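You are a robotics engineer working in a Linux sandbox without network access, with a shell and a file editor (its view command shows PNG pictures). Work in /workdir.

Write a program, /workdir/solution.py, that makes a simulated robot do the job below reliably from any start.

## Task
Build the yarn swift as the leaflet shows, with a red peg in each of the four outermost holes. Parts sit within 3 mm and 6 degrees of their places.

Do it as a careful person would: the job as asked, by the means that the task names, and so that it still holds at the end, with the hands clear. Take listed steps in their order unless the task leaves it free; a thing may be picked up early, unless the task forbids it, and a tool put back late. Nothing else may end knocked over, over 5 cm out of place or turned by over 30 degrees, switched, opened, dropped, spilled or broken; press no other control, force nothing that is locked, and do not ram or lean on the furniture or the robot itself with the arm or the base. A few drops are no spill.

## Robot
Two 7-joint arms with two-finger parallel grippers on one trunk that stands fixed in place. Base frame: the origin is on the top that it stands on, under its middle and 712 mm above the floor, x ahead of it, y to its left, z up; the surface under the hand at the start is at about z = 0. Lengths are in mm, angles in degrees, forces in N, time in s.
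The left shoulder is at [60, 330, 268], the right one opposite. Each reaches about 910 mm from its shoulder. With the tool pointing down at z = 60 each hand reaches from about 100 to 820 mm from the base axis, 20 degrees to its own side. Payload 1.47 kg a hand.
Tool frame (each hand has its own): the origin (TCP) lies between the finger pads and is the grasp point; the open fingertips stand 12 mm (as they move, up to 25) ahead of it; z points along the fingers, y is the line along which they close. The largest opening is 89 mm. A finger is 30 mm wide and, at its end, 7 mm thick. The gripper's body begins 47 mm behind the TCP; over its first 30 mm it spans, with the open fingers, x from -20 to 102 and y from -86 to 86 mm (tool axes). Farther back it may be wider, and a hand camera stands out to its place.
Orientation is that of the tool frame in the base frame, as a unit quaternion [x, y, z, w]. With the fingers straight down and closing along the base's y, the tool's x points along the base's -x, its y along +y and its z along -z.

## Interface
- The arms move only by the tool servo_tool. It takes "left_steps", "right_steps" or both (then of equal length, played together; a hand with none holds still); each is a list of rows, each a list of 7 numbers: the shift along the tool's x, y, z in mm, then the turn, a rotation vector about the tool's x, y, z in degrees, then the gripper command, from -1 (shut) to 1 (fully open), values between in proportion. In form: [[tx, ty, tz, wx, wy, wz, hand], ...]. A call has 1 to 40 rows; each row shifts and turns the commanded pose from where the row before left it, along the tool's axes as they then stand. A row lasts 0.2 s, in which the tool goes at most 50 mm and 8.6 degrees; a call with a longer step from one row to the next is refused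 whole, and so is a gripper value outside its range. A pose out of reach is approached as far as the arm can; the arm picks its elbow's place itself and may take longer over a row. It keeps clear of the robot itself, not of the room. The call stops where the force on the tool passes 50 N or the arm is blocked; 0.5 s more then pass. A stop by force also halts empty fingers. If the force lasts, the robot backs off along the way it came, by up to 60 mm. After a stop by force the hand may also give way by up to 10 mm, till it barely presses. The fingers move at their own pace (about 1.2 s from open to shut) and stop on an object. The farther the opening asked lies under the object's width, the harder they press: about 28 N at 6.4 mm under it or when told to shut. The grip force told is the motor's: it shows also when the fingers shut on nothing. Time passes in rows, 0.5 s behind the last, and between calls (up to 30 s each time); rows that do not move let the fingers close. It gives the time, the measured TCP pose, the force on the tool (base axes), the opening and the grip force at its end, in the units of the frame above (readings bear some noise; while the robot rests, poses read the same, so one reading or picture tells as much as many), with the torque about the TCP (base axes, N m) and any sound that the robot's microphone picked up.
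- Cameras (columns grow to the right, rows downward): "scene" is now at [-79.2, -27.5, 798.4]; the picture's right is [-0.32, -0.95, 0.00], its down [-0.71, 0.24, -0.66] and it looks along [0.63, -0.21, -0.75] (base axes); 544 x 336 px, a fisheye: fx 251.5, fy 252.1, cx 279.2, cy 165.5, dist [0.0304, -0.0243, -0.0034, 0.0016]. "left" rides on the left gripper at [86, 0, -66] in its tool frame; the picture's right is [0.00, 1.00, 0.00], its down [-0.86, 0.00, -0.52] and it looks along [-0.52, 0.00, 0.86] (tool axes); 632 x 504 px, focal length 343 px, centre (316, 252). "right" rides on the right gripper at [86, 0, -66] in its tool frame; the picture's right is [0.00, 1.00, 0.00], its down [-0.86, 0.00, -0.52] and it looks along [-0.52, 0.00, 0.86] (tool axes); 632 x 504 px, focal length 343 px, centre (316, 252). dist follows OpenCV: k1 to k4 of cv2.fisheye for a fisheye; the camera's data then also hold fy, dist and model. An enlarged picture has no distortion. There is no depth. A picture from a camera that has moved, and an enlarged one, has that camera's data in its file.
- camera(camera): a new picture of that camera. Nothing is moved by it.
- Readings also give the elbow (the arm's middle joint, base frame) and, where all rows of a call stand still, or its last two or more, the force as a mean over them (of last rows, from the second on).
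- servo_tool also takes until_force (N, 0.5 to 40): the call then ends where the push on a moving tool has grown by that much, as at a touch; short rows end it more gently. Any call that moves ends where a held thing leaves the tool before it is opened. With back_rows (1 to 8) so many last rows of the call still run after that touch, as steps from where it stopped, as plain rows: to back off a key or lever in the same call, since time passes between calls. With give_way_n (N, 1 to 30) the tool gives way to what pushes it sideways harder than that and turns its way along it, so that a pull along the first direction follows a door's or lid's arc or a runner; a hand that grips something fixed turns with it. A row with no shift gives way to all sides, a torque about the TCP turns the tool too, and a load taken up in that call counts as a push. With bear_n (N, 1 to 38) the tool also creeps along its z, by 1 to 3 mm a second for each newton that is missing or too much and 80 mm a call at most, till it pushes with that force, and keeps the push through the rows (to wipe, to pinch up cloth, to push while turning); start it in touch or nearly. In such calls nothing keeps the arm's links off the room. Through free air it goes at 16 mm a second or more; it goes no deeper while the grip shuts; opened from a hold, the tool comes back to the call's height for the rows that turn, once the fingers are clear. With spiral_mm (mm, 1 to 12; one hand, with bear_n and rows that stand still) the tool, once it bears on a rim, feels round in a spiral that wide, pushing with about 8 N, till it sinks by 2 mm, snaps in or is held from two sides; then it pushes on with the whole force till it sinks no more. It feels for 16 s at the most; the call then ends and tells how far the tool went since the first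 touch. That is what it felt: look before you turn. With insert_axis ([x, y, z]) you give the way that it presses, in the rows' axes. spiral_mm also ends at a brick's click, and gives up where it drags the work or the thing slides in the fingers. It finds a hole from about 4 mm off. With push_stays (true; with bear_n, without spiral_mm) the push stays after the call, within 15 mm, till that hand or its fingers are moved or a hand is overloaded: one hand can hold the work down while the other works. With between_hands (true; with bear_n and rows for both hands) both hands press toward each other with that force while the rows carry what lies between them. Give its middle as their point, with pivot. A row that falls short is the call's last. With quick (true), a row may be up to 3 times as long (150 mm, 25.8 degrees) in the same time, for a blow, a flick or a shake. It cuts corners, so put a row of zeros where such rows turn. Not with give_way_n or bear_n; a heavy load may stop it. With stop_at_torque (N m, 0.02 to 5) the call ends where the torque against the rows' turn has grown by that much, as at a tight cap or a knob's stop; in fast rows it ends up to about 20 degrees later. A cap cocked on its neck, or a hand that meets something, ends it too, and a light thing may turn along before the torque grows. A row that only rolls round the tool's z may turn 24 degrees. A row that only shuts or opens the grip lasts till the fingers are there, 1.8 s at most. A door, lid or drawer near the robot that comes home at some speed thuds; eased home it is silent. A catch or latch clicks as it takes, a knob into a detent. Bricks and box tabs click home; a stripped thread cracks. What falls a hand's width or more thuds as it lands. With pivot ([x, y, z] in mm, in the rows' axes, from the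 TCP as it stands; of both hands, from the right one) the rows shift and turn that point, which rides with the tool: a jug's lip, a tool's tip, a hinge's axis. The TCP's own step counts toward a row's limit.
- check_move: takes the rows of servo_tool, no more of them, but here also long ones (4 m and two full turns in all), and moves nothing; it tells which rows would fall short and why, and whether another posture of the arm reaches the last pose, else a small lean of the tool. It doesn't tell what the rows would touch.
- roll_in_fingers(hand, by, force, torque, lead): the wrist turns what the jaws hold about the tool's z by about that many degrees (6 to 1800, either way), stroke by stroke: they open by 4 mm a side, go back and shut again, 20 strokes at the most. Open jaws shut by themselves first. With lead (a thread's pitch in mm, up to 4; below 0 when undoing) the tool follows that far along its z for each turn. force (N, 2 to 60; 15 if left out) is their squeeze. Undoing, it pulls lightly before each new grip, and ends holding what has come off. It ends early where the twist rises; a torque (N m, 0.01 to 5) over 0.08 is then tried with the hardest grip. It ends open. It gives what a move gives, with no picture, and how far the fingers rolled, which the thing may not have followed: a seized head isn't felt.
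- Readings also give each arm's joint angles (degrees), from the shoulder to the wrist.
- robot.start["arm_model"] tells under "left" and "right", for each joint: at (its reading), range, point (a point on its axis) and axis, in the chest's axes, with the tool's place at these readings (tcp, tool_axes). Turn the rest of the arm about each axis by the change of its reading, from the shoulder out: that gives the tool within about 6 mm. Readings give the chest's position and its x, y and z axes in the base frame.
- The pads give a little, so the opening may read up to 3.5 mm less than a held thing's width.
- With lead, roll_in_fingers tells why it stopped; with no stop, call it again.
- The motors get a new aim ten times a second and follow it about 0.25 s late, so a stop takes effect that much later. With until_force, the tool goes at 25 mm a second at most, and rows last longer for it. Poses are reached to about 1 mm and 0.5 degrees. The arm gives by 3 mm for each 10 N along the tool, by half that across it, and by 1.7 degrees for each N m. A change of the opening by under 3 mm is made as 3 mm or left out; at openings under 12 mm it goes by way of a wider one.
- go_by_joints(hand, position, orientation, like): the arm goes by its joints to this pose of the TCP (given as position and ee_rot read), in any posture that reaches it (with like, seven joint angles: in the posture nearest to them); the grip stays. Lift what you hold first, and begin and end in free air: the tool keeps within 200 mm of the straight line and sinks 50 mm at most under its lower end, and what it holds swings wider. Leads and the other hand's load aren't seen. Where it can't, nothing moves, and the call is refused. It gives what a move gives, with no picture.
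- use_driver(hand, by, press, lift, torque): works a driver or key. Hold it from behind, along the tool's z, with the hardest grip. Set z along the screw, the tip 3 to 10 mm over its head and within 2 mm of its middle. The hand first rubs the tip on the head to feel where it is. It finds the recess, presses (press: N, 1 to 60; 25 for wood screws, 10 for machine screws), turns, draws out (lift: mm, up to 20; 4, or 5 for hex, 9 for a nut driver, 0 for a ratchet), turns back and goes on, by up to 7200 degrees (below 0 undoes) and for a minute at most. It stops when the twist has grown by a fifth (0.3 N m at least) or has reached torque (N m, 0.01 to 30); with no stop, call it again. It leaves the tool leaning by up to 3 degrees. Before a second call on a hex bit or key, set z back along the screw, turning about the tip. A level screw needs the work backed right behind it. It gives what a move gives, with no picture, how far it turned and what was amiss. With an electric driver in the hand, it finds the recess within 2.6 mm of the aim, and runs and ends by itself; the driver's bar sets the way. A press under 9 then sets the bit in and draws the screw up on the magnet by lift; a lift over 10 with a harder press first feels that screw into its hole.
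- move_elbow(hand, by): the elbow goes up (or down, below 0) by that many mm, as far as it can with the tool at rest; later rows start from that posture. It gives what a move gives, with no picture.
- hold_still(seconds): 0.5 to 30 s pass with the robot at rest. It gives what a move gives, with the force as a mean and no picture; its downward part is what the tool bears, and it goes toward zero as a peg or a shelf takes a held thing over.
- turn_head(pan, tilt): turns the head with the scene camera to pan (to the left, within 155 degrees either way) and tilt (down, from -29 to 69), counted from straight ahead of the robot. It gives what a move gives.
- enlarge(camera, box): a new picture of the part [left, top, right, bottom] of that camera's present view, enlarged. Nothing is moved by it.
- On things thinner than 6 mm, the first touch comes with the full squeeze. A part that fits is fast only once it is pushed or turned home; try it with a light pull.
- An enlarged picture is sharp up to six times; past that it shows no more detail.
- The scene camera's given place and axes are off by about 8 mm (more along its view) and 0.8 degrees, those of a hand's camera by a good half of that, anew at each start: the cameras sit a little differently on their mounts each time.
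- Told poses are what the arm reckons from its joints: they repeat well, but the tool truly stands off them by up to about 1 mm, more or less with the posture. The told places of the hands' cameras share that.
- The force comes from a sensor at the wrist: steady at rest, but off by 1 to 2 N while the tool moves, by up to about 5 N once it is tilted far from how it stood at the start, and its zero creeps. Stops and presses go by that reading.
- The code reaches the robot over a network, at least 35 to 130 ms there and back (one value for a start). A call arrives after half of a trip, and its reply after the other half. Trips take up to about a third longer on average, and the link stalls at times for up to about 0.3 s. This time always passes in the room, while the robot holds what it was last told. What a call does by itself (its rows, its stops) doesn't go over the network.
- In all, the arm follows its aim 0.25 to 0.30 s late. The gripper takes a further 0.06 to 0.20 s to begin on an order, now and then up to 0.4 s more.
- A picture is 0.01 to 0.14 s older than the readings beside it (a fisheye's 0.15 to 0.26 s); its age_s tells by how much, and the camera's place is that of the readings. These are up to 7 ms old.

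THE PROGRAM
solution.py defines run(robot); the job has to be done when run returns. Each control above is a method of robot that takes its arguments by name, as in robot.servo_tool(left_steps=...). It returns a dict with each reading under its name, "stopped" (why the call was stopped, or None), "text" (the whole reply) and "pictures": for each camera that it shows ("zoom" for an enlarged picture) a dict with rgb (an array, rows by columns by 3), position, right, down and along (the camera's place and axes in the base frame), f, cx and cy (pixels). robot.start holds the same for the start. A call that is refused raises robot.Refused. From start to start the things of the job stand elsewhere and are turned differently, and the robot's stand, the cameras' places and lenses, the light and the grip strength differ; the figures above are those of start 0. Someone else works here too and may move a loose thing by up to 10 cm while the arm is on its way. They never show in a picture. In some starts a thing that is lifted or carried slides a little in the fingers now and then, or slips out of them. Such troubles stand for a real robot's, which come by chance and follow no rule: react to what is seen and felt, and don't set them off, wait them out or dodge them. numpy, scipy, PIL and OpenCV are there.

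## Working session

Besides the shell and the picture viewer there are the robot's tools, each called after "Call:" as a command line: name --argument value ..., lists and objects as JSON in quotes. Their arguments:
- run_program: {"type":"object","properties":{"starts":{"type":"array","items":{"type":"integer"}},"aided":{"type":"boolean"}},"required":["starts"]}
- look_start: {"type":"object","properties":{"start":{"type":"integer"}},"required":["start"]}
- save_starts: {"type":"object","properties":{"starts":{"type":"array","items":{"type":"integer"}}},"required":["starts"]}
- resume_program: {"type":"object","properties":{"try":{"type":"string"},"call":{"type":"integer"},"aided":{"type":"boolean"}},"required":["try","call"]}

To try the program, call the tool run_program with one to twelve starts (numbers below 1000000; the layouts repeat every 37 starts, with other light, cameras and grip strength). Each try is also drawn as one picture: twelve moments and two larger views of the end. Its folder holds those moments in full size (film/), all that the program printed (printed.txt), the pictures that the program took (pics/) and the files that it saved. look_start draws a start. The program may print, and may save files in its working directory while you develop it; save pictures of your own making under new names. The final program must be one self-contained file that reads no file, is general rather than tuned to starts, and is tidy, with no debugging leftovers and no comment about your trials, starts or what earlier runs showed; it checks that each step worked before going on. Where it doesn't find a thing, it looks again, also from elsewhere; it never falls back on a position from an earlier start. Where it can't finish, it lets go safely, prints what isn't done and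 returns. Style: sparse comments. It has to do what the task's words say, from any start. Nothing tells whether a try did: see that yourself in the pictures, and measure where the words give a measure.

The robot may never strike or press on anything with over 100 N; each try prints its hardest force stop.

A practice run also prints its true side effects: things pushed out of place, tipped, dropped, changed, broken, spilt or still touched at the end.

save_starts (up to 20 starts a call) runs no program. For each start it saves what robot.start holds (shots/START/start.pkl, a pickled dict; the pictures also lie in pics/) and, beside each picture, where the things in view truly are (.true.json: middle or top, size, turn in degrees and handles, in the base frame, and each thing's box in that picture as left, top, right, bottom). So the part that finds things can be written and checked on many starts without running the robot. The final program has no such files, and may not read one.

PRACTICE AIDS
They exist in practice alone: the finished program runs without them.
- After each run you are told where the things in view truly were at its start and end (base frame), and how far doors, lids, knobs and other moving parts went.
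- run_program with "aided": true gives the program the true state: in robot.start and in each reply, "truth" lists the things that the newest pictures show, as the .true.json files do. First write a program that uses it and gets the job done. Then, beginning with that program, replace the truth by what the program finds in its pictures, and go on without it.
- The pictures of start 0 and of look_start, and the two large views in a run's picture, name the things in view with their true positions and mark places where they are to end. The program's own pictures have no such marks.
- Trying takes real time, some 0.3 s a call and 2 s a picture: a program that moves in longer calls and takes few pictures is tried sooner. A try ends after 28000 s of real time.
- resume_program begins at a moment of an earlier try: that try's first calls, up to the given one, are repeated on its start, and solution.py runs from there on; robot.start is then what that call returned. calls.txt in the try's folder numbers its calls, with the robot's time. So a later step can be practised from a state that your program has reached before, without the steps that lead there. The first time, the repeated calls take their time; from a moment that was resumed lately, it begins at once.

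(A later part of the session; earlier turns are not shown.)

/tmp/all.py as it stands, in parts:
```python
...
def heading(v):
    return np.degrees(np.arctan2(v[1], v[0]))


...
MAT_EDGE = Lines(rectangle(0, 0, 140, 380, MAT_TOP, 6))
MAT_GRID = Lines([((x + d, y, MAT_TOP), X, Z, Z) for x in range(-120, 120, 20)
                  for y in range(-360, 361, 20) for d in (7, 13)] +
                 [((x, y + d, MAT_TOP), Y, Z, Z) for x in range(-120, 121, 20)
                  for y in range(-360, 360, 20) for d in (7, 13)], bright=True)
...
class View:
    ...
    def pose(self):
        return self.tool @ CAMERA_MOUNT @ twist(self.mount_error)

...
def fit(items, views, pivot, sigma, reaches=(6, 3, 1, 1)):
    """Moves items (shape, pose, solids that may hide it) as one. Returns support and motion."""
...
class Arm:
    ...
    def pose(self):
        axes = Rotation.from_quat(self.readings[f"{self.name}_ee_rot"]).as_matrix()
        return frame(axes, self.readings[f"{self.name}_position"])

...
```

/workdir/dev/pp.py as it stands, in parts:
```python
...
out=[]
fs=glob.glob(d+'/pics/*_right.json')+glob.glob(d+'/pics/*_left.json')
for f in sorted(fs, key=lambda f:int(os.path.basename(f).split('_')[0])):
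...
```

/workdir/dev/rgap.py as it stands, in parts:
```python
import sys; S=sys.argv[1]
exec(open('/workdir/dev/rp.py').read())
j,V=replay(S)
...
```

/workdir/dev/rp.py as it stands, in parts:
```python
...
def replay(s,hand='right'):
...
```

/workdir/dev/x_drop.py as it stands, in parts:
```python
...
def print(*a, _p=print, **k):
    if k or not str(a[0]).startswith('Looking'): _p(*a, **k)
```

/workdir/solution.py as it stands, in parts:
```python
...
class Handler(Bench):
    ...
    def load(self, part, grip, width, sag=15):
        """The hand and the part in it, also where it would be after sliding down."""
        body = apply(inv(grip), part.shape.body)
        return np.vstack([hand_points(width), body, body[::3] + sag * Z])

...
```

```bash
cd /workdir; sed -n 1,452p keep/107_220/calls.txt | awk 'NR>=185 && NR<=300' | cut -c1-170; ls keep/107_220/film
```

```text
185 244.1 s servo_tool
186 245.2 s servo_tool
187 247.4 s servo_tool
188 248.3 s move_elbow
189 249.8 s servo_tool
190 249.9 s check_move
191 253.2 s servo_tool
192 253.3 s camera
193 253.4 s check_move
194 256.1 s servo_tool
195 256.2 s camera
196 256.2 s check_move
197 258.8 s servo_tool
198 258.8 s camera
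199 258.9 s check_move
200 261.7 s servo_tool
201 261.7 s camera
202 267.8 s servo_tool
203 267.9 s check_move
204 269.4 s servo_tool
205 269.7 s camera
206 269.8 s check_move
207 272.6 s servo_tool
208 272.6 s camera
209 272.7 s check_move
210 275.4 s servo_tool
211 275.5 s camera
212 275.5 s check_move
213 278.3 s servo_tool
214 278.4 s camera
215 283.8 s check_move
216 288.2 s servo_tool
217 288.2 s camera
218 288.3 s enlarge
219 288.3 s check_move
220 292.3 s servo_tool
221 292.3 s camera
222 292.4 s enlarge
223 297.1 s check_move
224 298.7 s servo_tool
225 298.8 s check_move
226 303.9 s servo_tool
227 304.0 s camera
228 304.1 s enlarge
229 306.9 s servo_tool
230 307.0 s camera
231 307.0 s enlarge
232 310.1 s servo_tool
233 311.6 s servo_tool
234 313.4 s servo_tool
235 313.4 s camera
236 313.5 s enlarge
237 313.9 s check_move
238 321.5 s servo_tool
239 321.5 s camera
240 321.6 s enlarge
241 323.2 s servo_tool
242 324.8 s servo_tool
243 331.1 s servo_tool
244 334.1 s servo_tool
245 335.5 s servo_tool
246 336.6 s servo_tool
247 338.4 s servo_tool
248 339.9 s servo_tool
249 343.2 s servo_tool
250 345.1 s check_move
251 346.4 s servo_tool
252 346.5 s check_move
253 353.2 s servo_tool
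254 353.3 s camera
255 353.4 s enlarge
256 356.2 s servo_tool
257 356.3 s camera
258 356.3 s enlarge
259 359.3 s servo_tool
260 360.6 s servo_tool
261 361.8 s servo_tool
262 363.6 s servo_tool
263 371.9 s servo_tool
264 373.4 s servo_tool
265 373.5 s camera
266 373.5 s enlarge
267 373.7 s check_move
268 378.1 s servo_tool
269 378.1 s camera
270 378.1 s enlarge
271 381.0 s servo_tool
272 381.0 s camera
273 381.1 s enlarge
274 387.4 s servo_tool
275 387.5 s camera
276 387.5 s enlarge
277 389.0 s servo_tool
278 389.0 s camera
279 389.1 s enlarge
280 390.9 s servo_tool
281 392.9 s servo_tool
282 392.9 s camera
283 392.9 s enlarge
284 394.4 s move_elbow
285 395.8 s check_move
286 396.6 s servo_tool
287 396.6 s check_move
288 400.6 s servo_tool
289 400.6 s camera
290 400.6 s enlarge
291 403.5 s servo_tool
292 403.6 s camera
293 403.6 s enlarge
294 406.5 s servo_tool
295 407.9 s servo_tool
296 409.9 s servo_tool
297 409.9 s camera
298 410.0 s enlarge
299 410.4 s check_move
300 416.6 s servo_tool
00_0s.png
01_24s.png
02_59s.png
03_91s.png
04_117s.png
05_152s.png
06_193s.png
07_253s.png
08_321s.png
09_401s.png
10_506s.png
11_619s.png
```

```bash
cd /workdir; grep -n "def \|^class " solution.py | cut -c1-140
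```

```text
18:def frame(axes, origin):
24:def shift(x=0.0, y=0.0, z=0.0):
28:def turn(x=0.0, y=0.0, z=0.0):
32:def twist(v):
36:def swung(centre, yaw):
40:def untwist(T):
44:def apply(T, points):
49:def norm(v):
53:def unit(v):
57:def wrap(angle, period=360.0):
61:def heading(v):
65:def angle(a, b):
69:def spread(low, high, pitch):
77:class Solid:
80:    def __init__(self, pose, half, is_round=False):
83:    def moved(self, T):
86:    def grown(self, by):
89:    def distance(self, points):
97:    def hides(self, points, eye, grow=0.0):
113:def box(x, y, z):
118:def post(x, y, radius, z):
122:def surface(solid, pitch):
137:def line_edge(a, b, first, second, pitch=4.0):
145:def ring_edge(centre, radius, normal, count=20):
150:def facing(edges, eye):
155:class Shape:
159:    def body(self):
163:class Bar(Shape):
166:    def __init__(self, colour, size, lap, bore, peg_holes=()):
197:    def outline(self, eye):
203:class Turned(Shape):
208:    def __init__(self, colour, profile, solids, bore=0.0):
237:    def outline(self, eye):
257:class Lines(Shape):
260:    def __init__(self, edges, bright=False):
263:    def outline(self, eye):
268:def rectangle(x, y, half_x, half_y, z, pitch):
308:def finger_reach(opening):
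313:def finger_solids(opening):
323:def log_tones(rgb):
329:class View:
332:    def __init__(self, picture, mount_error, tcp, opening):
342:    def pose(self):
346:    def smooth(self):
350:    def tones(self):
353:    def project(self, points):
357:    def inside(self, pixels, border=3):
360:    def sees(self, points, others=()):
369:    def outline(self, shape, pose, others=()):
378:    def scale(self, points):
382:    def edges_across(self, pixels, normals, reach, bright=False):
412:def adjust(layout, sigma, reaches):
430:        def across(at):
453:def support(sights):
466:def fit(items, views, pivot, sigma, reaches=(6, 3, 1, 1)):
468:    def motion(x):
471:    def layout(x):
491:class Evidence:
494:    def __init__(self, view, colour, tint, others=(), ignored=()):
517:    def near_edge(self):
523:    def pixels(self, points):
531:def contrast(change):
536:def match(shape, poses, evidence, gap=2.0):
541:    def placed(i, points):
544:    def faces(eyes, points, normals):
572:def colour_share(points, evidence):
580:def lying(shape, evidence, low, high, count=60000):
602:def polish(shape, pose, evidence, gaps, count=150):
619:def search(shape, evidence, poses):
637:def search_by_top(shape, evidence, low, high):
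654:class Trouble(Exception):
666:def hand_points(opening):
673:def hand_solids(pose, opening):
678:def tool_pose(point, yaw, pitch=0.0):
683:def lifted(pose, height):
687:def column(pose, height):
691:def backed(pick, distance):
697:def is_clear(poses, points, solids, margin):
712:class Arm:
713:    def __init__(self, robot, name, readings):
721:    def pose(self):
726:    def opening(self):
730:    def joints(self):
733:    def to_polar(self, pose):
741:    def from_polar(self, q):
744:        def turns(*vector):
753:    def strain(self, pose):
762:    def sweep(self, start, end, bulge=0.0, lag=0.0):
772:    def row(self, step):
775:    def can_follow(self, *paths):
786:    def play(self, rows, **options):
795:    def move(self, poses, stride=45.0, touch=None, **options):
816:    def set_fingers(self, opening):
821:    def shut(self, width):
826:    def raise_elbow(self):
829:    def unwind(self, azimuth, radius, height):
838:    def view(self, picture):
841:    def look(self):
845:    def zoom(self, view, point, radius):
858:class Part:
859:    def __init__(self, name, shape, pose=None):
863:    def solids(self):
867:    def centre(self):
871:def level(pose):
875:class Seat:
878:    def __init__(self, shape, base, offset, depth=0, beside=()):
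882:    def turned(self, symmetry):
886:    def pose(self):
894:    def is_near(self, part, across=8.0, along=100.0, tilt=20.0):
902:    def holds(self, part):
908:    def leaning(self):
915:def loose_play(shape):
920:def is_green(tones):
924:def table_grid(pitch):
929:def largest_patch(mask):
935:def mat_from_head(robot):
954:def mat_in_views(views):
969:class Bench:
972:    def __init__(self, robot):
979:    def start(self):
1003:    def list_parts(self):
1017:    def park_idle_arm(self, side):
1027:    def furnish(self):
1029:        def on_board(solids):
1060:    def things(self, *but):
1063:    def hiding(self, *but):
1066:    def obstacles(self, *but):
1069:    def from_wall(self, pose, points):
1074:    def routes(self, start, end, points, solids, floor=0.0):
1099:    def free_routes(self, end, opening):
1104:    def travel(self, routes, onward, stride):
1112:    def go(self, end):
1116:    def ease_shoulder(self):
1124:    def survey(self, x=115, spin=None, span=330):
1137:    def calibrate(self, far_views):
1149:        def refine(guess, views, shapes, reaches, sigma=(4, 4, 8, 0.5, 0.5, 0.5, 1, 1, 0, 0, 0, 1)):
1150:            def layout(x):
1175:    def follow_board(self, views):
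1188:    def fits(self, part, guesses, views, sigma=None, pivot=None):
1199:    def locate(self, part, guesses, views, sigma=None, pivot=None, least=ENOUGH):
1207:    def track(self, part, views):
1210:    def inspect(self, part, guess, far_views):
1224:    def find(self, part, views):
1258:    def doubt(self, shape, pose):
1262:    def forget(self, part):
1266:    def is_mounted(self, part):
1271:    def is_filled(self, seat):
1274:    def steps_done(self):
1277:    def built_parts(self):
1282:    def pegs_in(self, bar):
1286:    def loose_parts(self):
1290:    def take_stock(self, views):
1310:def is_upright(pose):
1314:def grips(shape, pose):
1318:    def pinch(origin, along, yaw, pitch, width, depth):
1356:def strokes(shape, pose):
1361:    def press(spot, yaw, pitch, corner):
1381:def alike(shape):
1388:class Handler(Bench):
1391:    def load(self, part, grip, width, sag=15):
1396:    def puts(self, grip, seats):
1407:    def has_room(self, part, seat, grip, width, margin=5.0):
1412:    def way_out(self, part, pick, width):
1434:    def jitter(self):
1438:    def picks(self, part, pose):
1455:    def plan(self, part, seats):
1481:    def take(self, part, plan):
1515:    def is_holding(self):
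1518:    def measure_held(self, views):
1538:    def measure_swift(self, base, views):
1554:    def close_look(self, base, point):
1561:    def carry(self, seat):
1567:    def align(self, seat):
1588:    def shoulder_gap(self, seat):
1602:    def drop_to(self, height):
1606:    def zigzag(self, seat, start, end):
1615:    def gap_at(self, seat, height):
1621:    def settle(self, seat, resting):
1632:    def lower_peg(self, seat, resting):
1646:    def lower(self, seat, attempt):
1662:    def true_place(self, seat):
1670:    def straighten(self, seat):
1694:    def swing_hand(self, *swings):
1704:    def feel_collar(self):
1718:    def turn_collar(self):
1726:    def release(self):
1732:    def insert(self, seat):
1758:    def fetch(self, part, plan):
1763:    def transfer(self, part, seats):
1772:    def drags(self, part):
1790:    def drag(self, part):
1804:    def station(self, roll=0, radius=555, height=230, lean=90):
1809:    def helper_path(self):
1814:    def dismiss_helper(self):
1821:    def hand_over(self, seat, before, after):
1838:    def turn_over(self, part):
1857:class Job(Handler):
1858:    def open_seats(self):
1867:    def room_for(self, seat):
1874:    def free_stands(self, part):
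1878:    def free_spots(self, part):
1909:    def set_aside(self, part):
1912:    def clear_round(self, solids, margin, but):
1919:    def uncover(self, part):
1921:        def is_under(pose):
1939:    def hunt(self, part):
1948:    def fill(self, seats):
1950:        def urgency(part):
1977:    def set_down(self):
1985:    def free_hand(self):
2005:    def look_again(self):
2012:    def build(self):
2033:    def undone(self):
2037:def run(robot):
```

```bash
cd /workdir; sed -n 1175,1222p solution.py; sed -n 1985,2048p solution.py; python - <<'E'
import glob,json,os
for f in sorted(glob.glob('/workdir/keep/107_220/pics/*.json')):
    n=int(os.path.basename(f).split('_')[0])
    if 90<=n<=215 or n>385:
        p=json.load(open(f))
        if 'zoom' in f: continue
        print(n,os.path.basename(f)[4:-5],[round(v) for v in p['position']],end=' | ')
E
```

```text
    def follow_board(self, views):
        """The board lies loose: if it was pushed, all that is on it is looked for further on."""
        board, others = self.board, self.hiding()
        for shape, reaches in ((MAT_EDGE, (20, 8, 3, 1)), (MAT_GRID, (1.5, 1.5))):
            share, motion = fit([(shape, board, others)], views, board, (6, 6, 0, 0, 0, 1), reaches)
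            board = motion @ board
        if share > 0.35:
            for part in self.parts:
                if part.pose is not None:
                    part.pose = board @ inv(self.board) @ part.pose
            self.board = board
            self.furnish()

    def fits(self, part, guesses, views, sigma=None, pivot=None):
        """The support and the pose found near each guess, the best first."""
        shape, others = part.shape, self.hiding(part)
        sigma = sigma or ((3, 3, 1.5, 1.5, 1.5, 0) if shape.is_round else (3, 3, 1.5, 0.7, 1, 2))
        found = []
        for guess in guesses:
            share, motion = fit([(shape, guess, others)], views,
                                guess if pivot is None else pivot, sigma)
            found.append((share, motion @ guess))
        return sorted(found, key=lambda result: -result[0])

    def locate(self, part, guesses, views, sigma=None, pivot=None, least=ENOUGH):
        """Takes the pose near the guesses that the views bear out best; gives its support, or 0."""
        for share, pose in self.fits(part, guesses, views, sigma, pivot)[:1]:
            if share > least:
                part.pose = pose
                return share
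        return 0.0

    def track(self, part, views):
        return part.pose is not None and self.locate(part, [part.pose], views)

    def inspect(self, part, guess, far_views):
        """Looks from near by, if the hand gets there, whether a part lies as guessed."""
        arm, centre, views = self.arm, guess[:3, 3], []
        offset = (centre - arm.base) * (1, 1, 0)
        x, y, _ = arm.base + unit(offset) * np.clip(norm(offset), 220, 620)
        for aside, spin in itertools.product((0, 100), (45, -45, 0, 110, -110)):
            spot = np.array([min(x + aside, self.board[0, 3] + 115), y, 200])
            lean = turn(y=-np.clip(heading((200, centre[0] - spot[0])), 0, 35))
            if len(views) < 2 and self.go(
                    shift(*spot) @ lean @ tool_pose(0 * Z, heading(spot - arm.base) + spin)):
                views.append(arm.zoom(arm.look(), centre, part.shape.half.max() + 25))
        return self.locate(part, [guess, guess @ turn(x=180)], views or far_views,
                           loose_play(part.shape), least=ENOUGH if part.shape is SPINDLE else 0.68)
    def free_hand(self):
        """Lets go of whatever is held, gently, and takes the hand up."""
        arm = self.arm
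        with suppress(Trouble):
            self.dismiss_helper()
        with suppress(Trouble):
            if self.is_holding():
                self.set_down()
        with suppress(Trouble):
            if self.is_holding():
                arm.move([lifted(arm.pose, 25 - arm.pose[2, 3])], stride=4, touch=3)
        self.held = None
        if arm.grip_command == -1:
            arm.set_fingers(arm.opening + 12)
        for _ in range(2):
            with suppress(Trouble):
                arm.move([lifted(arm.pose, max(0, 220 - arm.pose[2, 3]))], stride=20)
                arm.raise_elbow()
                return

    def look_again(self):
        for x in (115, 80, 20):
            self.free_hand()
            with suppress(Trouble):
                return self.take_stock(self.survey(x))
        raise Trouble("the board can't be looked over")

    def build(self):
        """Works until a fresh look shows all seats filled, or nothing more can be tried."""
        fresh, built = True, 0
        for _ in range(70):
            seats = self.open_seats()
            before, built = built, len(self.built_parts())
            self.setbacks = 0 if built > before else self.setbacks + 1
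            if self.setbacks > 14:
                break
            try:
                if seats and self.fill(seats):
                    fresh = False
                    continue
                if fresh:
                    return
            except Trouble as trouble:
                print(f"Looking again: {trouble}")
            self.look_again()
            fresh = True
        raise Trouble("too many attempts have failed")

    def undone(self):
        return [part.name for part in self.loose_parts()] if self.parts else ["all parts"]


def run(robot):
    job = Job(robot)
    try:
        job.start()
        job.build()
        missing = job.undone()
    except (Trouble, robot.Refused) as trouble:
        print(f"Stopped: {trouble}")
        if job.parts:
            job.free_hand()
        missing = job.undone() + ["the last check"]
    print(f"Not done: {', '.join(missing)}." if missing else "The yarn swift is built.")
93 right [371, -349, 202] | 96 right [371, -351, 176] | 99 right [371, -350, 176] | 103 right [372, -349, 152] | 107 right [371, -349, 212] | 115 right [422, -355, 181] | 118 right [422, -355, 140] | 124 right [421, -354, 130] | 128 right [326, -422, 221] | 132 right [325, -423, 196] | 135 right [327, -423, 195] | 139 right [328, -423, 124] | 151 right [366, -376, 184] | 159 right [193, 30, 179] | 162 right [196, 29, 139] | 167 right [196, 30, 128] | 172 right [374, -438, 220] | 175 right [373, -439, 194] | 179 right [374, -438, 144] | 182 right [374, -438, 144] | 186 right [373, -438, 202] | 194 right [157, -694, 179] | 197 right [157, -694, 140] | 202 right [157, -694, 129] | 207 right [375, -257, 204] | 209 right [375, -257, 204] | 388 right [228, -551, 175] | 392 right [228, -551, 236] | 399 right [292, -748, 230] | 402 right [292, -748, 192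] | 408 right [292, -746, 198] | 412 right [484, -506, 246] | 415 right [484, -506, 219] | 418 right [485, -504, 218] | 421 right [484, -506, 219] | 424 right [484, -505, 219] | 429 right [484, -506, 208] | 434 right [484, -506, 200] | 438 right [484, -505, 260] | 445 right [431, -732, 207] | 448 right [432, -731, 168] | 454 right [430, -732, 172] | 458 right [244, -160, 220] | 461 right [246, -159, 195] | 465 right [246, -159, 184] | 469 right [246, -160, 184] | 473 right [245, -161, 176] | 477 right [246, -161, 235] | 485 right [470, -16, 394] | 488 right [472, -237, 396] | 491 right [476, -456, 396] | 494 right [479, -676, 396] | 
```

```bash
cd /workdir; cat > /tmp/b220.py <<'E'
exec(open('/workdir/dev/rp.py').read())
j,V=replay('107_220')
print('start board',j.board[:3,3].round(1),round(heading(j.board[:3,0]),2))
D='/workdir/keep/107_220/pics/'
N=sorted(int(os.path.basename(f).split('_')[0]) for f in glob.glob(D+'*_right.json'))
for n in N:
    if n<90 or (n>300 and n<480): continue
    v=V(n); board=j.board.copy()
    for shape,reaches in ((MAT_EDGE,(20,8,3,1)),(MAT_GRID,(1.5,1.5))):
        share,motion=fit([(shape,board,[])],[v],board,(6,6,0,0,0,1),reaches); board=motion@board
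    print(n,v.pose[:3,3].round(),round(share,2),(board[:3,3]-j.board[:3,3]).round(1)[:2],round(heading(board[:3,0])-heading(j.board[:3,0]),2))
E
python /tmp/b220.py
```

```text
cal [-2.08  2.2   0.98 -0.18 -0.28 -0.75 -1.49  6.35  0.    0.    0.    0.97] [ 264.4  -349.69    0.      0.      0.     -0.03] [0.73 0.76 0.78] [0.93 0.82 0.85] 0.67
start board [ 264.4 -349.7    0. ] -0.03
93 [ 368. -347.  203.] 0.64 [0.1 0.1] -0.02
96 [ 369. -349.  177.] 0.14 [-8.  -0.1] -0.03
99 [ 369. -347.  176.] 0.11 [-7.1 -0. ] -0.04
103 [ 370. -347.  153.] 0.55 [ 0.4 -0. ] -0.04
107 [ 369. -347.  212.] 0.64 [0.  0.2] -0.01
115 [ 422. -352.  182.] 0.55 [-0. -0.] -0.02
118 [ 423. -352.  140.] 0.14 [9.4 0. ] 0.0
124 [ 422. -351.  130.] 0.15 [9.4 0.1] -0.01
128 [ 327. -419.  221.] 0.41 [-0.1  0.2] 0.01
132 [ 326. -420.  196.] 0.39 [-0.   0.1] -0.01
135 [ 328. -420.  195.] 0.41 [-0.  0.] 0.01
139 [ 328. -420.  124.] 0.35 [ 0.3 -0.1] -0.02
151 [ 364. -373.  185.] 0.62 [0.2 0.3] -0.01
159 [190.  28. 179.] 0.68 [ 0.2 -0.2] 0.01
162 [193.  28. 139.] 0.64 [0.2 0. ] -0.0
167 [193.  28. 128.] 0.45 [-0.   0.1] -0.01
172 [ 373. -435.  220.] 0.09 [7.8 0.1] -0.09
175 [ 373. -436.  195.] 0.12 [9.2 0.1] -0.06
179 [ 374. -435.  144.] 0.39 [0.2 0.3] 0.02
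182 [ 374. -435.  144.] 0.39 [0.1 0.2] 0.02
186 [ 373. -434.  202.] 0.51 [0.1 0.3] 0.01
194 [ 159. -691.  179.] 0.54 [ 0. -0.] -0.01
197 [ 159. -691.  140.] 0.54 [ 0.2 -0.1] -0.02
202 [ 159. -691.  129.] 0.41 [-11.2   0.3] 0.88
207 [ 372. -257.  204.] 0.31 [8.6 1.1] 1.03
209 [ 372. -257.  205.] 0.31 [8.6 1.1] 1.03
219 [463. -17. 396.] 0.71 [8.2 0.6] 1.02
222 [ 463. -238.  397.] 0.69 [8.  1.1] 1.03
225 [ 463. -458.  395.] 0.66 [8.5 1.1] 1.06
228 [ 463. -677.  397.] 0.62 [8.5 0.7] 1.01
233 [ 479. -704.  396.] 0.65 [8.8 1. ] 1.0
236 [ 472. -465.  395.] 0.65 [8.3 1.2] 1.04
239 [ 470. -224.  396.] 0.7 [8.4 1.2] 1.04
242 [467.  15. 396.] 0.76 [8.6 1. ] 1.05
246 [ 347. -289.  265.] 0.6 [8.3 1.4] 1.05
250 [ 341. -408.  266.] 0.62 [8.3 1.2] 1.04
257 [ 390. -284.  252.] 0.55 [8.6 1.4] 1.0
260 [ 375. -282.  215.] 0.53 [8.6 1.2] 0.99
265 [ 357. -275.  203.] 0.45 [8.7 1.2] 1.0
270 [ 418. -433.  341.] 0.37 [8.7 1.4] 1.07
286 [ 313. -216.  396.] 0.55 [8.2 1. ] 1.05
290 [ 312. -217.  354.] 0.51 [8.5 1.3] 1.07
298 [ 311. -217.  344.] 0.51 [8.2 1.1] 1.04
485 [468. -14. 394.] 0.68 [8.3 1.1] 1.01
488 [ 470. -235.  396.] 0.65 [8.1 1.1] 1.05
491 [ 474. -454.  396.] 0.67 [8.1 1.4] 1.02
494 [ 477. -674.  397.] 0.64 [8.5 0.9] 1.03
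```

```bash
cd /workdir; ls keep/107_220/pics | awk -F_ '$1>=192 && $1<=222' | grep png | tr '\n' ' '; python - <<'E'
import cv2,glob,numpy as np
ims=[]
for n in (194,197,202,207,209,222):
    f=glob.glob('/workdir/keep/107_220/pics/%03d_right.png'%n)[0]
    im=cv2.imread(f); cv2.putText(im,str(n),(10,30),0,1,(0,0,255),2); ims.append(im)
cv2.imwrite('/tmp/m220.png',np.vstack([np.hstack(ims[:3]),np.hstack(ims[3:])]))
E
sed -n 160,192p keep/107_220/calls.txt
```

```text
194_right.png 195_zoom.png 197_right.png 198_zoom.png 202_right.png 203_zoom.png 207_right.png 208_zoom.png 209_right.png 210_zoom.png 219_right.png 222_right.png 160 213.4 s servo_tool
161 215.1 s servo_tool
162 215.2 s camera
163 215.2 s enlarge
164 216.5 s move_elbow
165 217.4 s check_move
166 218.4 s servo_tool
167 218.4 s check_move
168 221.8 s servo_tool
169 221.9 s camera
170 221.9 s enlarge
171 224.8 s servo_tool
172 224.8 s camera
173 224.9 s enlarge
174 228.0 s servo_tool
175 229.3 s servo_tool
176 230.9 s servo_tool
177 230.9 s camera
178 231.0 s enlarge
179 231.5 s check_move
180 239.0 s servo_tool
181 239.1 s camera
182 239.1 s enlarge
183 239.4 s camera
184 239.5 s enlarge
185 244.1 s servo_tool
186 245.2 s servo_tool
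187 247.4 s servo_tool
188 248.3 s move_elbow
189 249.8 s servo_tool
190 249.9 s check_move
191 253.2 s servo_tool
192 253.3 s camera
```

View /tmp/m220.png

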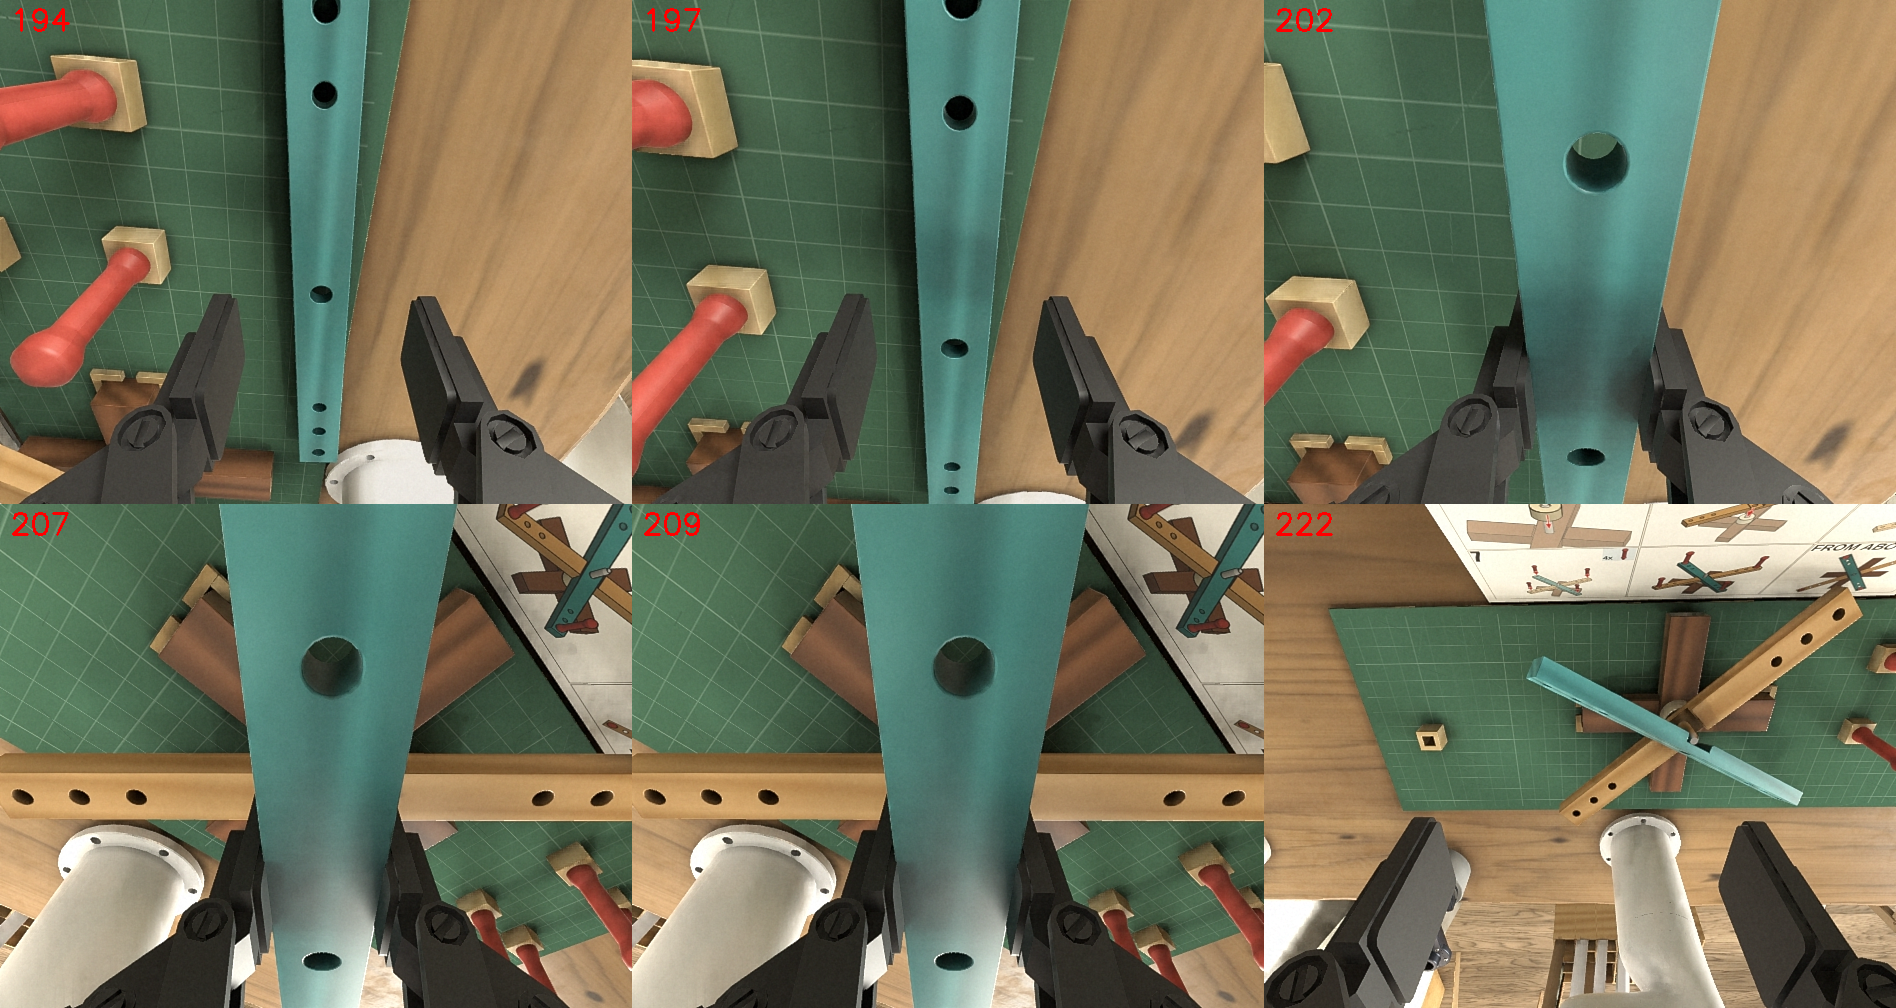

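```bash
cd /workdir; sed -n 1308,1355p solution.py; sed -n 1436,1586p solution.py
```

```text
def is_upright(pose):
    return abs(pose[2, 2]) > 0.7


def grips(shape, pose):
    """Ways to hold a shape as it lies: cost, tool pose and the width between the fingers."""
    axes, leans, rolls = pose[:3, :3], (0, 15, 30, -15, -30), (0,)

    def pinch(origin, along, yaw, pitch, width, depth):
        corner = np.clip(pitch / 3, -15, 15)
        rise = (15 - abs(corner)) * abs(np.sin(np.radians(pitch)))
        return (origin @ tool_pose((along, 0, rise - depth), yaw, pitch)
                @ shift(-corner, 0, -finger_reach(width)))

    if shape.is_round and abs(axes[2, 2]) > 0.5:
        origin = pose @ turn(x=0 if axes[2, 2] > 0 else 180)
        width = 2 * shape.half[0]
        for yaw, pitch in itertools.product(range(0, 360, 15), leans):
            if shape is COLLAR:
                yield abs(pitch) / 8, pinch(origin, 0, yaw, pitch, width, 7), width
            else:
                yield abs(pitch) / 8, origin @ tool_pose((0, 0, 33), yaw, pitch), width
        if abs(axes[2, 2]) > 0.9:
            return
    if shape.is_round:
        along, across = axes[:, 2], unit(np.cross(UP, axes[:, 2]))
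        width, height = 2 * shape.half[0], shape.half[0]
        spots = (0,) if shape is COLLAR else (26, -47, *range(-40, 47, 12))
        leans, gaps, rolls = leans + (45, -45), (1.5, height - 2.5), (0, 8, -8, 15, -15, 23, -23)
    else:
        k = 1 if abs(axes[2, 1]) < abs(axes[2, 2]) else 2
        along, across = axes[:, 0], axes[:, k] * np.sign(np.cross(axes[:, 0], axes[:, k])[2])
        width, height = 2 * shape.half[k], shape.half[3 - k]
        spots = [side * (shape.half[1] + d) for d in range(23, int(0.7 * shape.half[0]), 15)
                 for side in (-1, 1)]
        gaps = (2.5, 6, height)
    origin = frame(np.column_stack([along, across, np.cross(along, across)]), pose[:3, 3])
    for spot, yaw, pitch, gap in itertools.product(spots, (0, 180), leans, gaps):
        if shape is PEG:
            width = 2 * np.interp(spot + np.arange(-15, 16), *shape.profile.T[::-1]).max()
        depth = min(height - gaps[0], height - gap + abs(pitch) / 12)
        for roll in rolls if gap == gaps[-1] else (0,):
            yield (abs(pitch) / 6 + abs(roll) / 4 + abs(abs(spot) - abs(spots[0])) / 8 + gap / 2,
                   pinch(origin @ turn(x=roll), spot, yaw, pitch, width, depth), width)


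        return 3 * max(0, self.setbacks - 1) * RANDOM.random()

    def picks(self, part, pose):
        """Cost, tool pose, width and spare opening of each grip that has room if a part lies so."""
        solids = [s for s in self.obstacles(part) + self.helping if s is not self.leaflet_edge]
        for cost, pick, width in grips(part.shape, pose):
            cost += self.arm.strain(pick) + self.jitter()
            if np.isfinite(cost) and is_clear([pick], hand_points(width), self.ground + solids, 0):
                way_in = [backed(pick, distance) for distance in range(0, 81, 16)]
                for cramp, (spare, margin) in enumerate(FINGER_ROOM):
                    hand = hand_points(width + spare)
                    # As a last resort, a fingertip may nudge the leaflet back a little.
                    nudge = max(0, margin - self.leaflet_edge.distance(apply(pick, hand)).min())
                    if (nudge <= 8 * (cramp == len(FINGER_ROOM) - 1)
                            and is_clear([pick], hand, self.ground, 0)
                            and is_clear(way_in, hand, solids, margin)):
                        yield cost + 1.5 * cramp + 3 * nudge, pick, width, spare
                        break

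    def plan(self, part, seats):
        """A grip and a seat such that the arm can take the part and put it there."""
        arm, picks, options = self.arm, list(self.picks(part, part.pose)), []
        for n, (cost, pick, _, _) in enumerate(picks):
            grip, spin = inv(part.pose) @ pick, arm.to_polar(pick)[3]
            for put_cost, seat in self.puts(grip, seats):
                spinning = abs(arm.to_polar(seat.pose @ grip)[3] - spin) / 150
                options.append((cost + put_cost + spinning, n, seat))
        failures = np.zeros(len(picks))
        for _, n, seat in sorted(options, key=lambda option: option[0]):
            _, pick, width, spare = picks[n]
            grip = inv(part.pose) @ pick
            if failures[n] >= 4 or not self.has_room(part, seat, grip, width):
                continue
            way_out = self.way_out(part, pick, width)
            approach = way_out and next(self.free_routes(backed(pick, 80), width + spare), None)
            carry = approach and next(self.routes(
                way_out[-1] @ pick, lifted(seat.pose @ grip, seat.depth + HOVER),
                self.load(part, grip, width), self.obstacles(part)), None)
            if carry and arm.can_follow(approach, [pick], carry, [seat.pose @ grip]):
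                return Plan(grip, width, spare, way_out, seat)
            failures[n] += 1 if approach and arm.can_follow(approach, [pick]) else 4
            if np.count_nonzero(failures) > 30:
                break
        return None

    def take(self, part, plan):
        arm, views = self.arm, []
        arm.set_fingers(plan.width + plan.spare)
        if not self.go(backed(part.pose @ plan.grip, 80)):
            raise Trouble(f"there is no way to the {part.name}")
        doubtful = not part.shape.is_round or part.shape is SPINDLE and not is_upright(part.pose)
        for distance in (40, 0):
            views.append(arm.look())
            views.append(arm.zoom(views[-1], part.centre, 55))
            if not (self.locate(part, [part.pose], views)
                    and support([(views[-2], part.shape, part.pose, self.hiding(part))]) > 0.5
                    or self.helping):
                self.forget(part)
                raise Trouble(f"the {part.name} isn't where it was seen")
            pick, top = part.pose @ plan.grip, part.pose[:, 2]
            if doubtful and not distance and not self.helping and self.reversals < 2:
                self.locate(part, [part.pose, part.pose @ turn(x=180)], views[1::2])
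                if top @ part.pose[:, 2] < 0:
                    self.reversals += 1
                    raise Trouble(f"the {part.name} lies the other way up")
            arm.move([backed(pick, distance + 38), backed(pick, distance)], stride=5, touch=6)
            if arm.pose[2, 3] > pick[2, 3] + distance + 3:
                raise Trouble(f"the fingers met something above the {part.name}")
        arm.shut(plan.width)
        self.reversals = 0
        self.held, self.width, self.in_hand = part, arm.opening, inv(arm.pose) @ part.pose
        self.in_hand[1, 3] = 0
        self.dismiss_helper()
        way_out = [step @ arm.pose for step in plan.way_out]
        if any(hole.is_near(part, 30, 20, 42) for hole in self.holes):
            arm.move(way_out[:1], stride=1)
        arm.move(way_out, stride=10)
        self.close_look(None, apply(arm.pose, self.in_hand[:3, 3]))

    def is_holding(self):
        return self.held is not None and self.arm.opening > self.width - 8

    def measure_held(self, views):
        """Sees how the part sits in the fingers, in which it may have slid or swung."""
        part, tool = self.held, self.arm.pose
        if not self.is_holding():
            raise Trouble(f"the {part.name} slipped out of the fingers")
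        pads = tool @ shift(z=finger_reach(self.width) - 10)
        play = 1.5 if part.shape.is_round else 0.4
        sigma = (3, 0.5, 3, play, 4, play)
        part.pose = tool @ self.in_hand
        slid = [shift(z=-drop) @ pads @ turn(y=swing) @ inv(pads) @ part.pose
                for drop in (0, 7, 14, 21, 28, -7) for swing in range(-28, 29, 7)]
        unmoved = support([(view, part.shape, part.pose, self.hiding(part)) for view in views])
        # The spindle mirrors what is near it, so only a clearly better fit means that it moved.
        least = max(ENOUGH, unmoved + (0.07 if part.shape is SPINDLE else -0.02))
        share = self.locate(part, [part.pose], views, sigma, pads, least) or unmoved
        if share < SURE and not (self.locate(part, slid + [part.pose], views, sigma, pads, least)
                                 or share > ENOUGH):
            raise Trouble(f"the {part.name} can't be made out in the fingers")
        self.in_hand = inv(tool) @ part.pose

    def measure_swift(self, base, views):
        """Measures the feet, then the arms, which turn and rock; tells whether the base is seen."""
        built = self.built_parts()
        stages = [(built[:2], built, (1, 1, 0.5, 0, 0, 0.1 if built[4:] else 0.3)),
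                  (built[4:], built[4:], (1.5, 1.5, 0.3, 1, 1, 1.5))]
        for bar in sorted(built[4:6], key=lambda bar: bar is base) if built[5:] else ():
            group = [bar] + self.pegs_in(bar)
            stages.append((group, group, (0.5, 0.5, 0.3, 0.5, 2, 1)))
        for group, movers, sigma in stages:
            if group:
                items = [(part.shape, part.pose, self.hiding(part)) for part in group]
                share, motion = fit(items, views, level(group[0].pose), sigma)
                for part in movers if share > ENOUGH else ():
                    part.pose = motion @ part.pose
        return share > FAINT

    def close_look(self, base, point):
        """Measures the held part and its base in the same pictures; tells if the base was seen."""
        view = self.arm.look()
        views = [view, self.arm.zoom(view, point, 55)]
        self.measure_held(views)
        return base is None or self.measure_swift(base, views)

    def carry(self, seat):
        part, grip = self.held, inv(self.in_hand)
        return self.travel(self.routes(self.arm.pose, lifted(seat.pose @ grip, seat.depth + HOVER),
                                       self.load(part, grip, self.width), self.obstacles(part)),
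                           [seat.pose @ grip], 30)

    def align(self, seat):
        """Brings the held part to just above the mouth of its seat."""
        part, arm = self.held, self.arm
        bottom = -Z * part.shape.half[2]
        for attempt in range(9):
            if not self.close_look(seat.base, apply(seat.pose, bottom) + UP * (seat.depth + 15)):
                raise Trouble("the swift isn't as it was seen")
            goal = lifted(seat.pose, seat.depth + 4)
            if seat.base and part.shape in THREADED:
                goal[:2, 3] = apply(self.spindle.pose, Z * SPINDLE.half[2])[:2]
            error = apply(goal, bottom) - apply(part.pose, bottom)
            askew = norm(untwist(goal @ inv(part.pose))[3:])
            if norm(error[:2]) < 0.5 + 0.1 * attempt and abs(error[2]) < 1.5 and askew < 1.2:
                return
            if not self.has_room(part, seat, inv(self.in_hand), self.width, 0):
                raise Trouble(f"the {part.name} sits too far askew in the fingers")
            target = goal @ inv(self.in_hand)
            if arm.move([lifted(target, max(6, -error[2])), target], stride=4, touch=8):
                arm.move([lifted(arm.pose, 15)], stride=8)
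        raise Trouble(f"the {part.name} can't be lined up")
```

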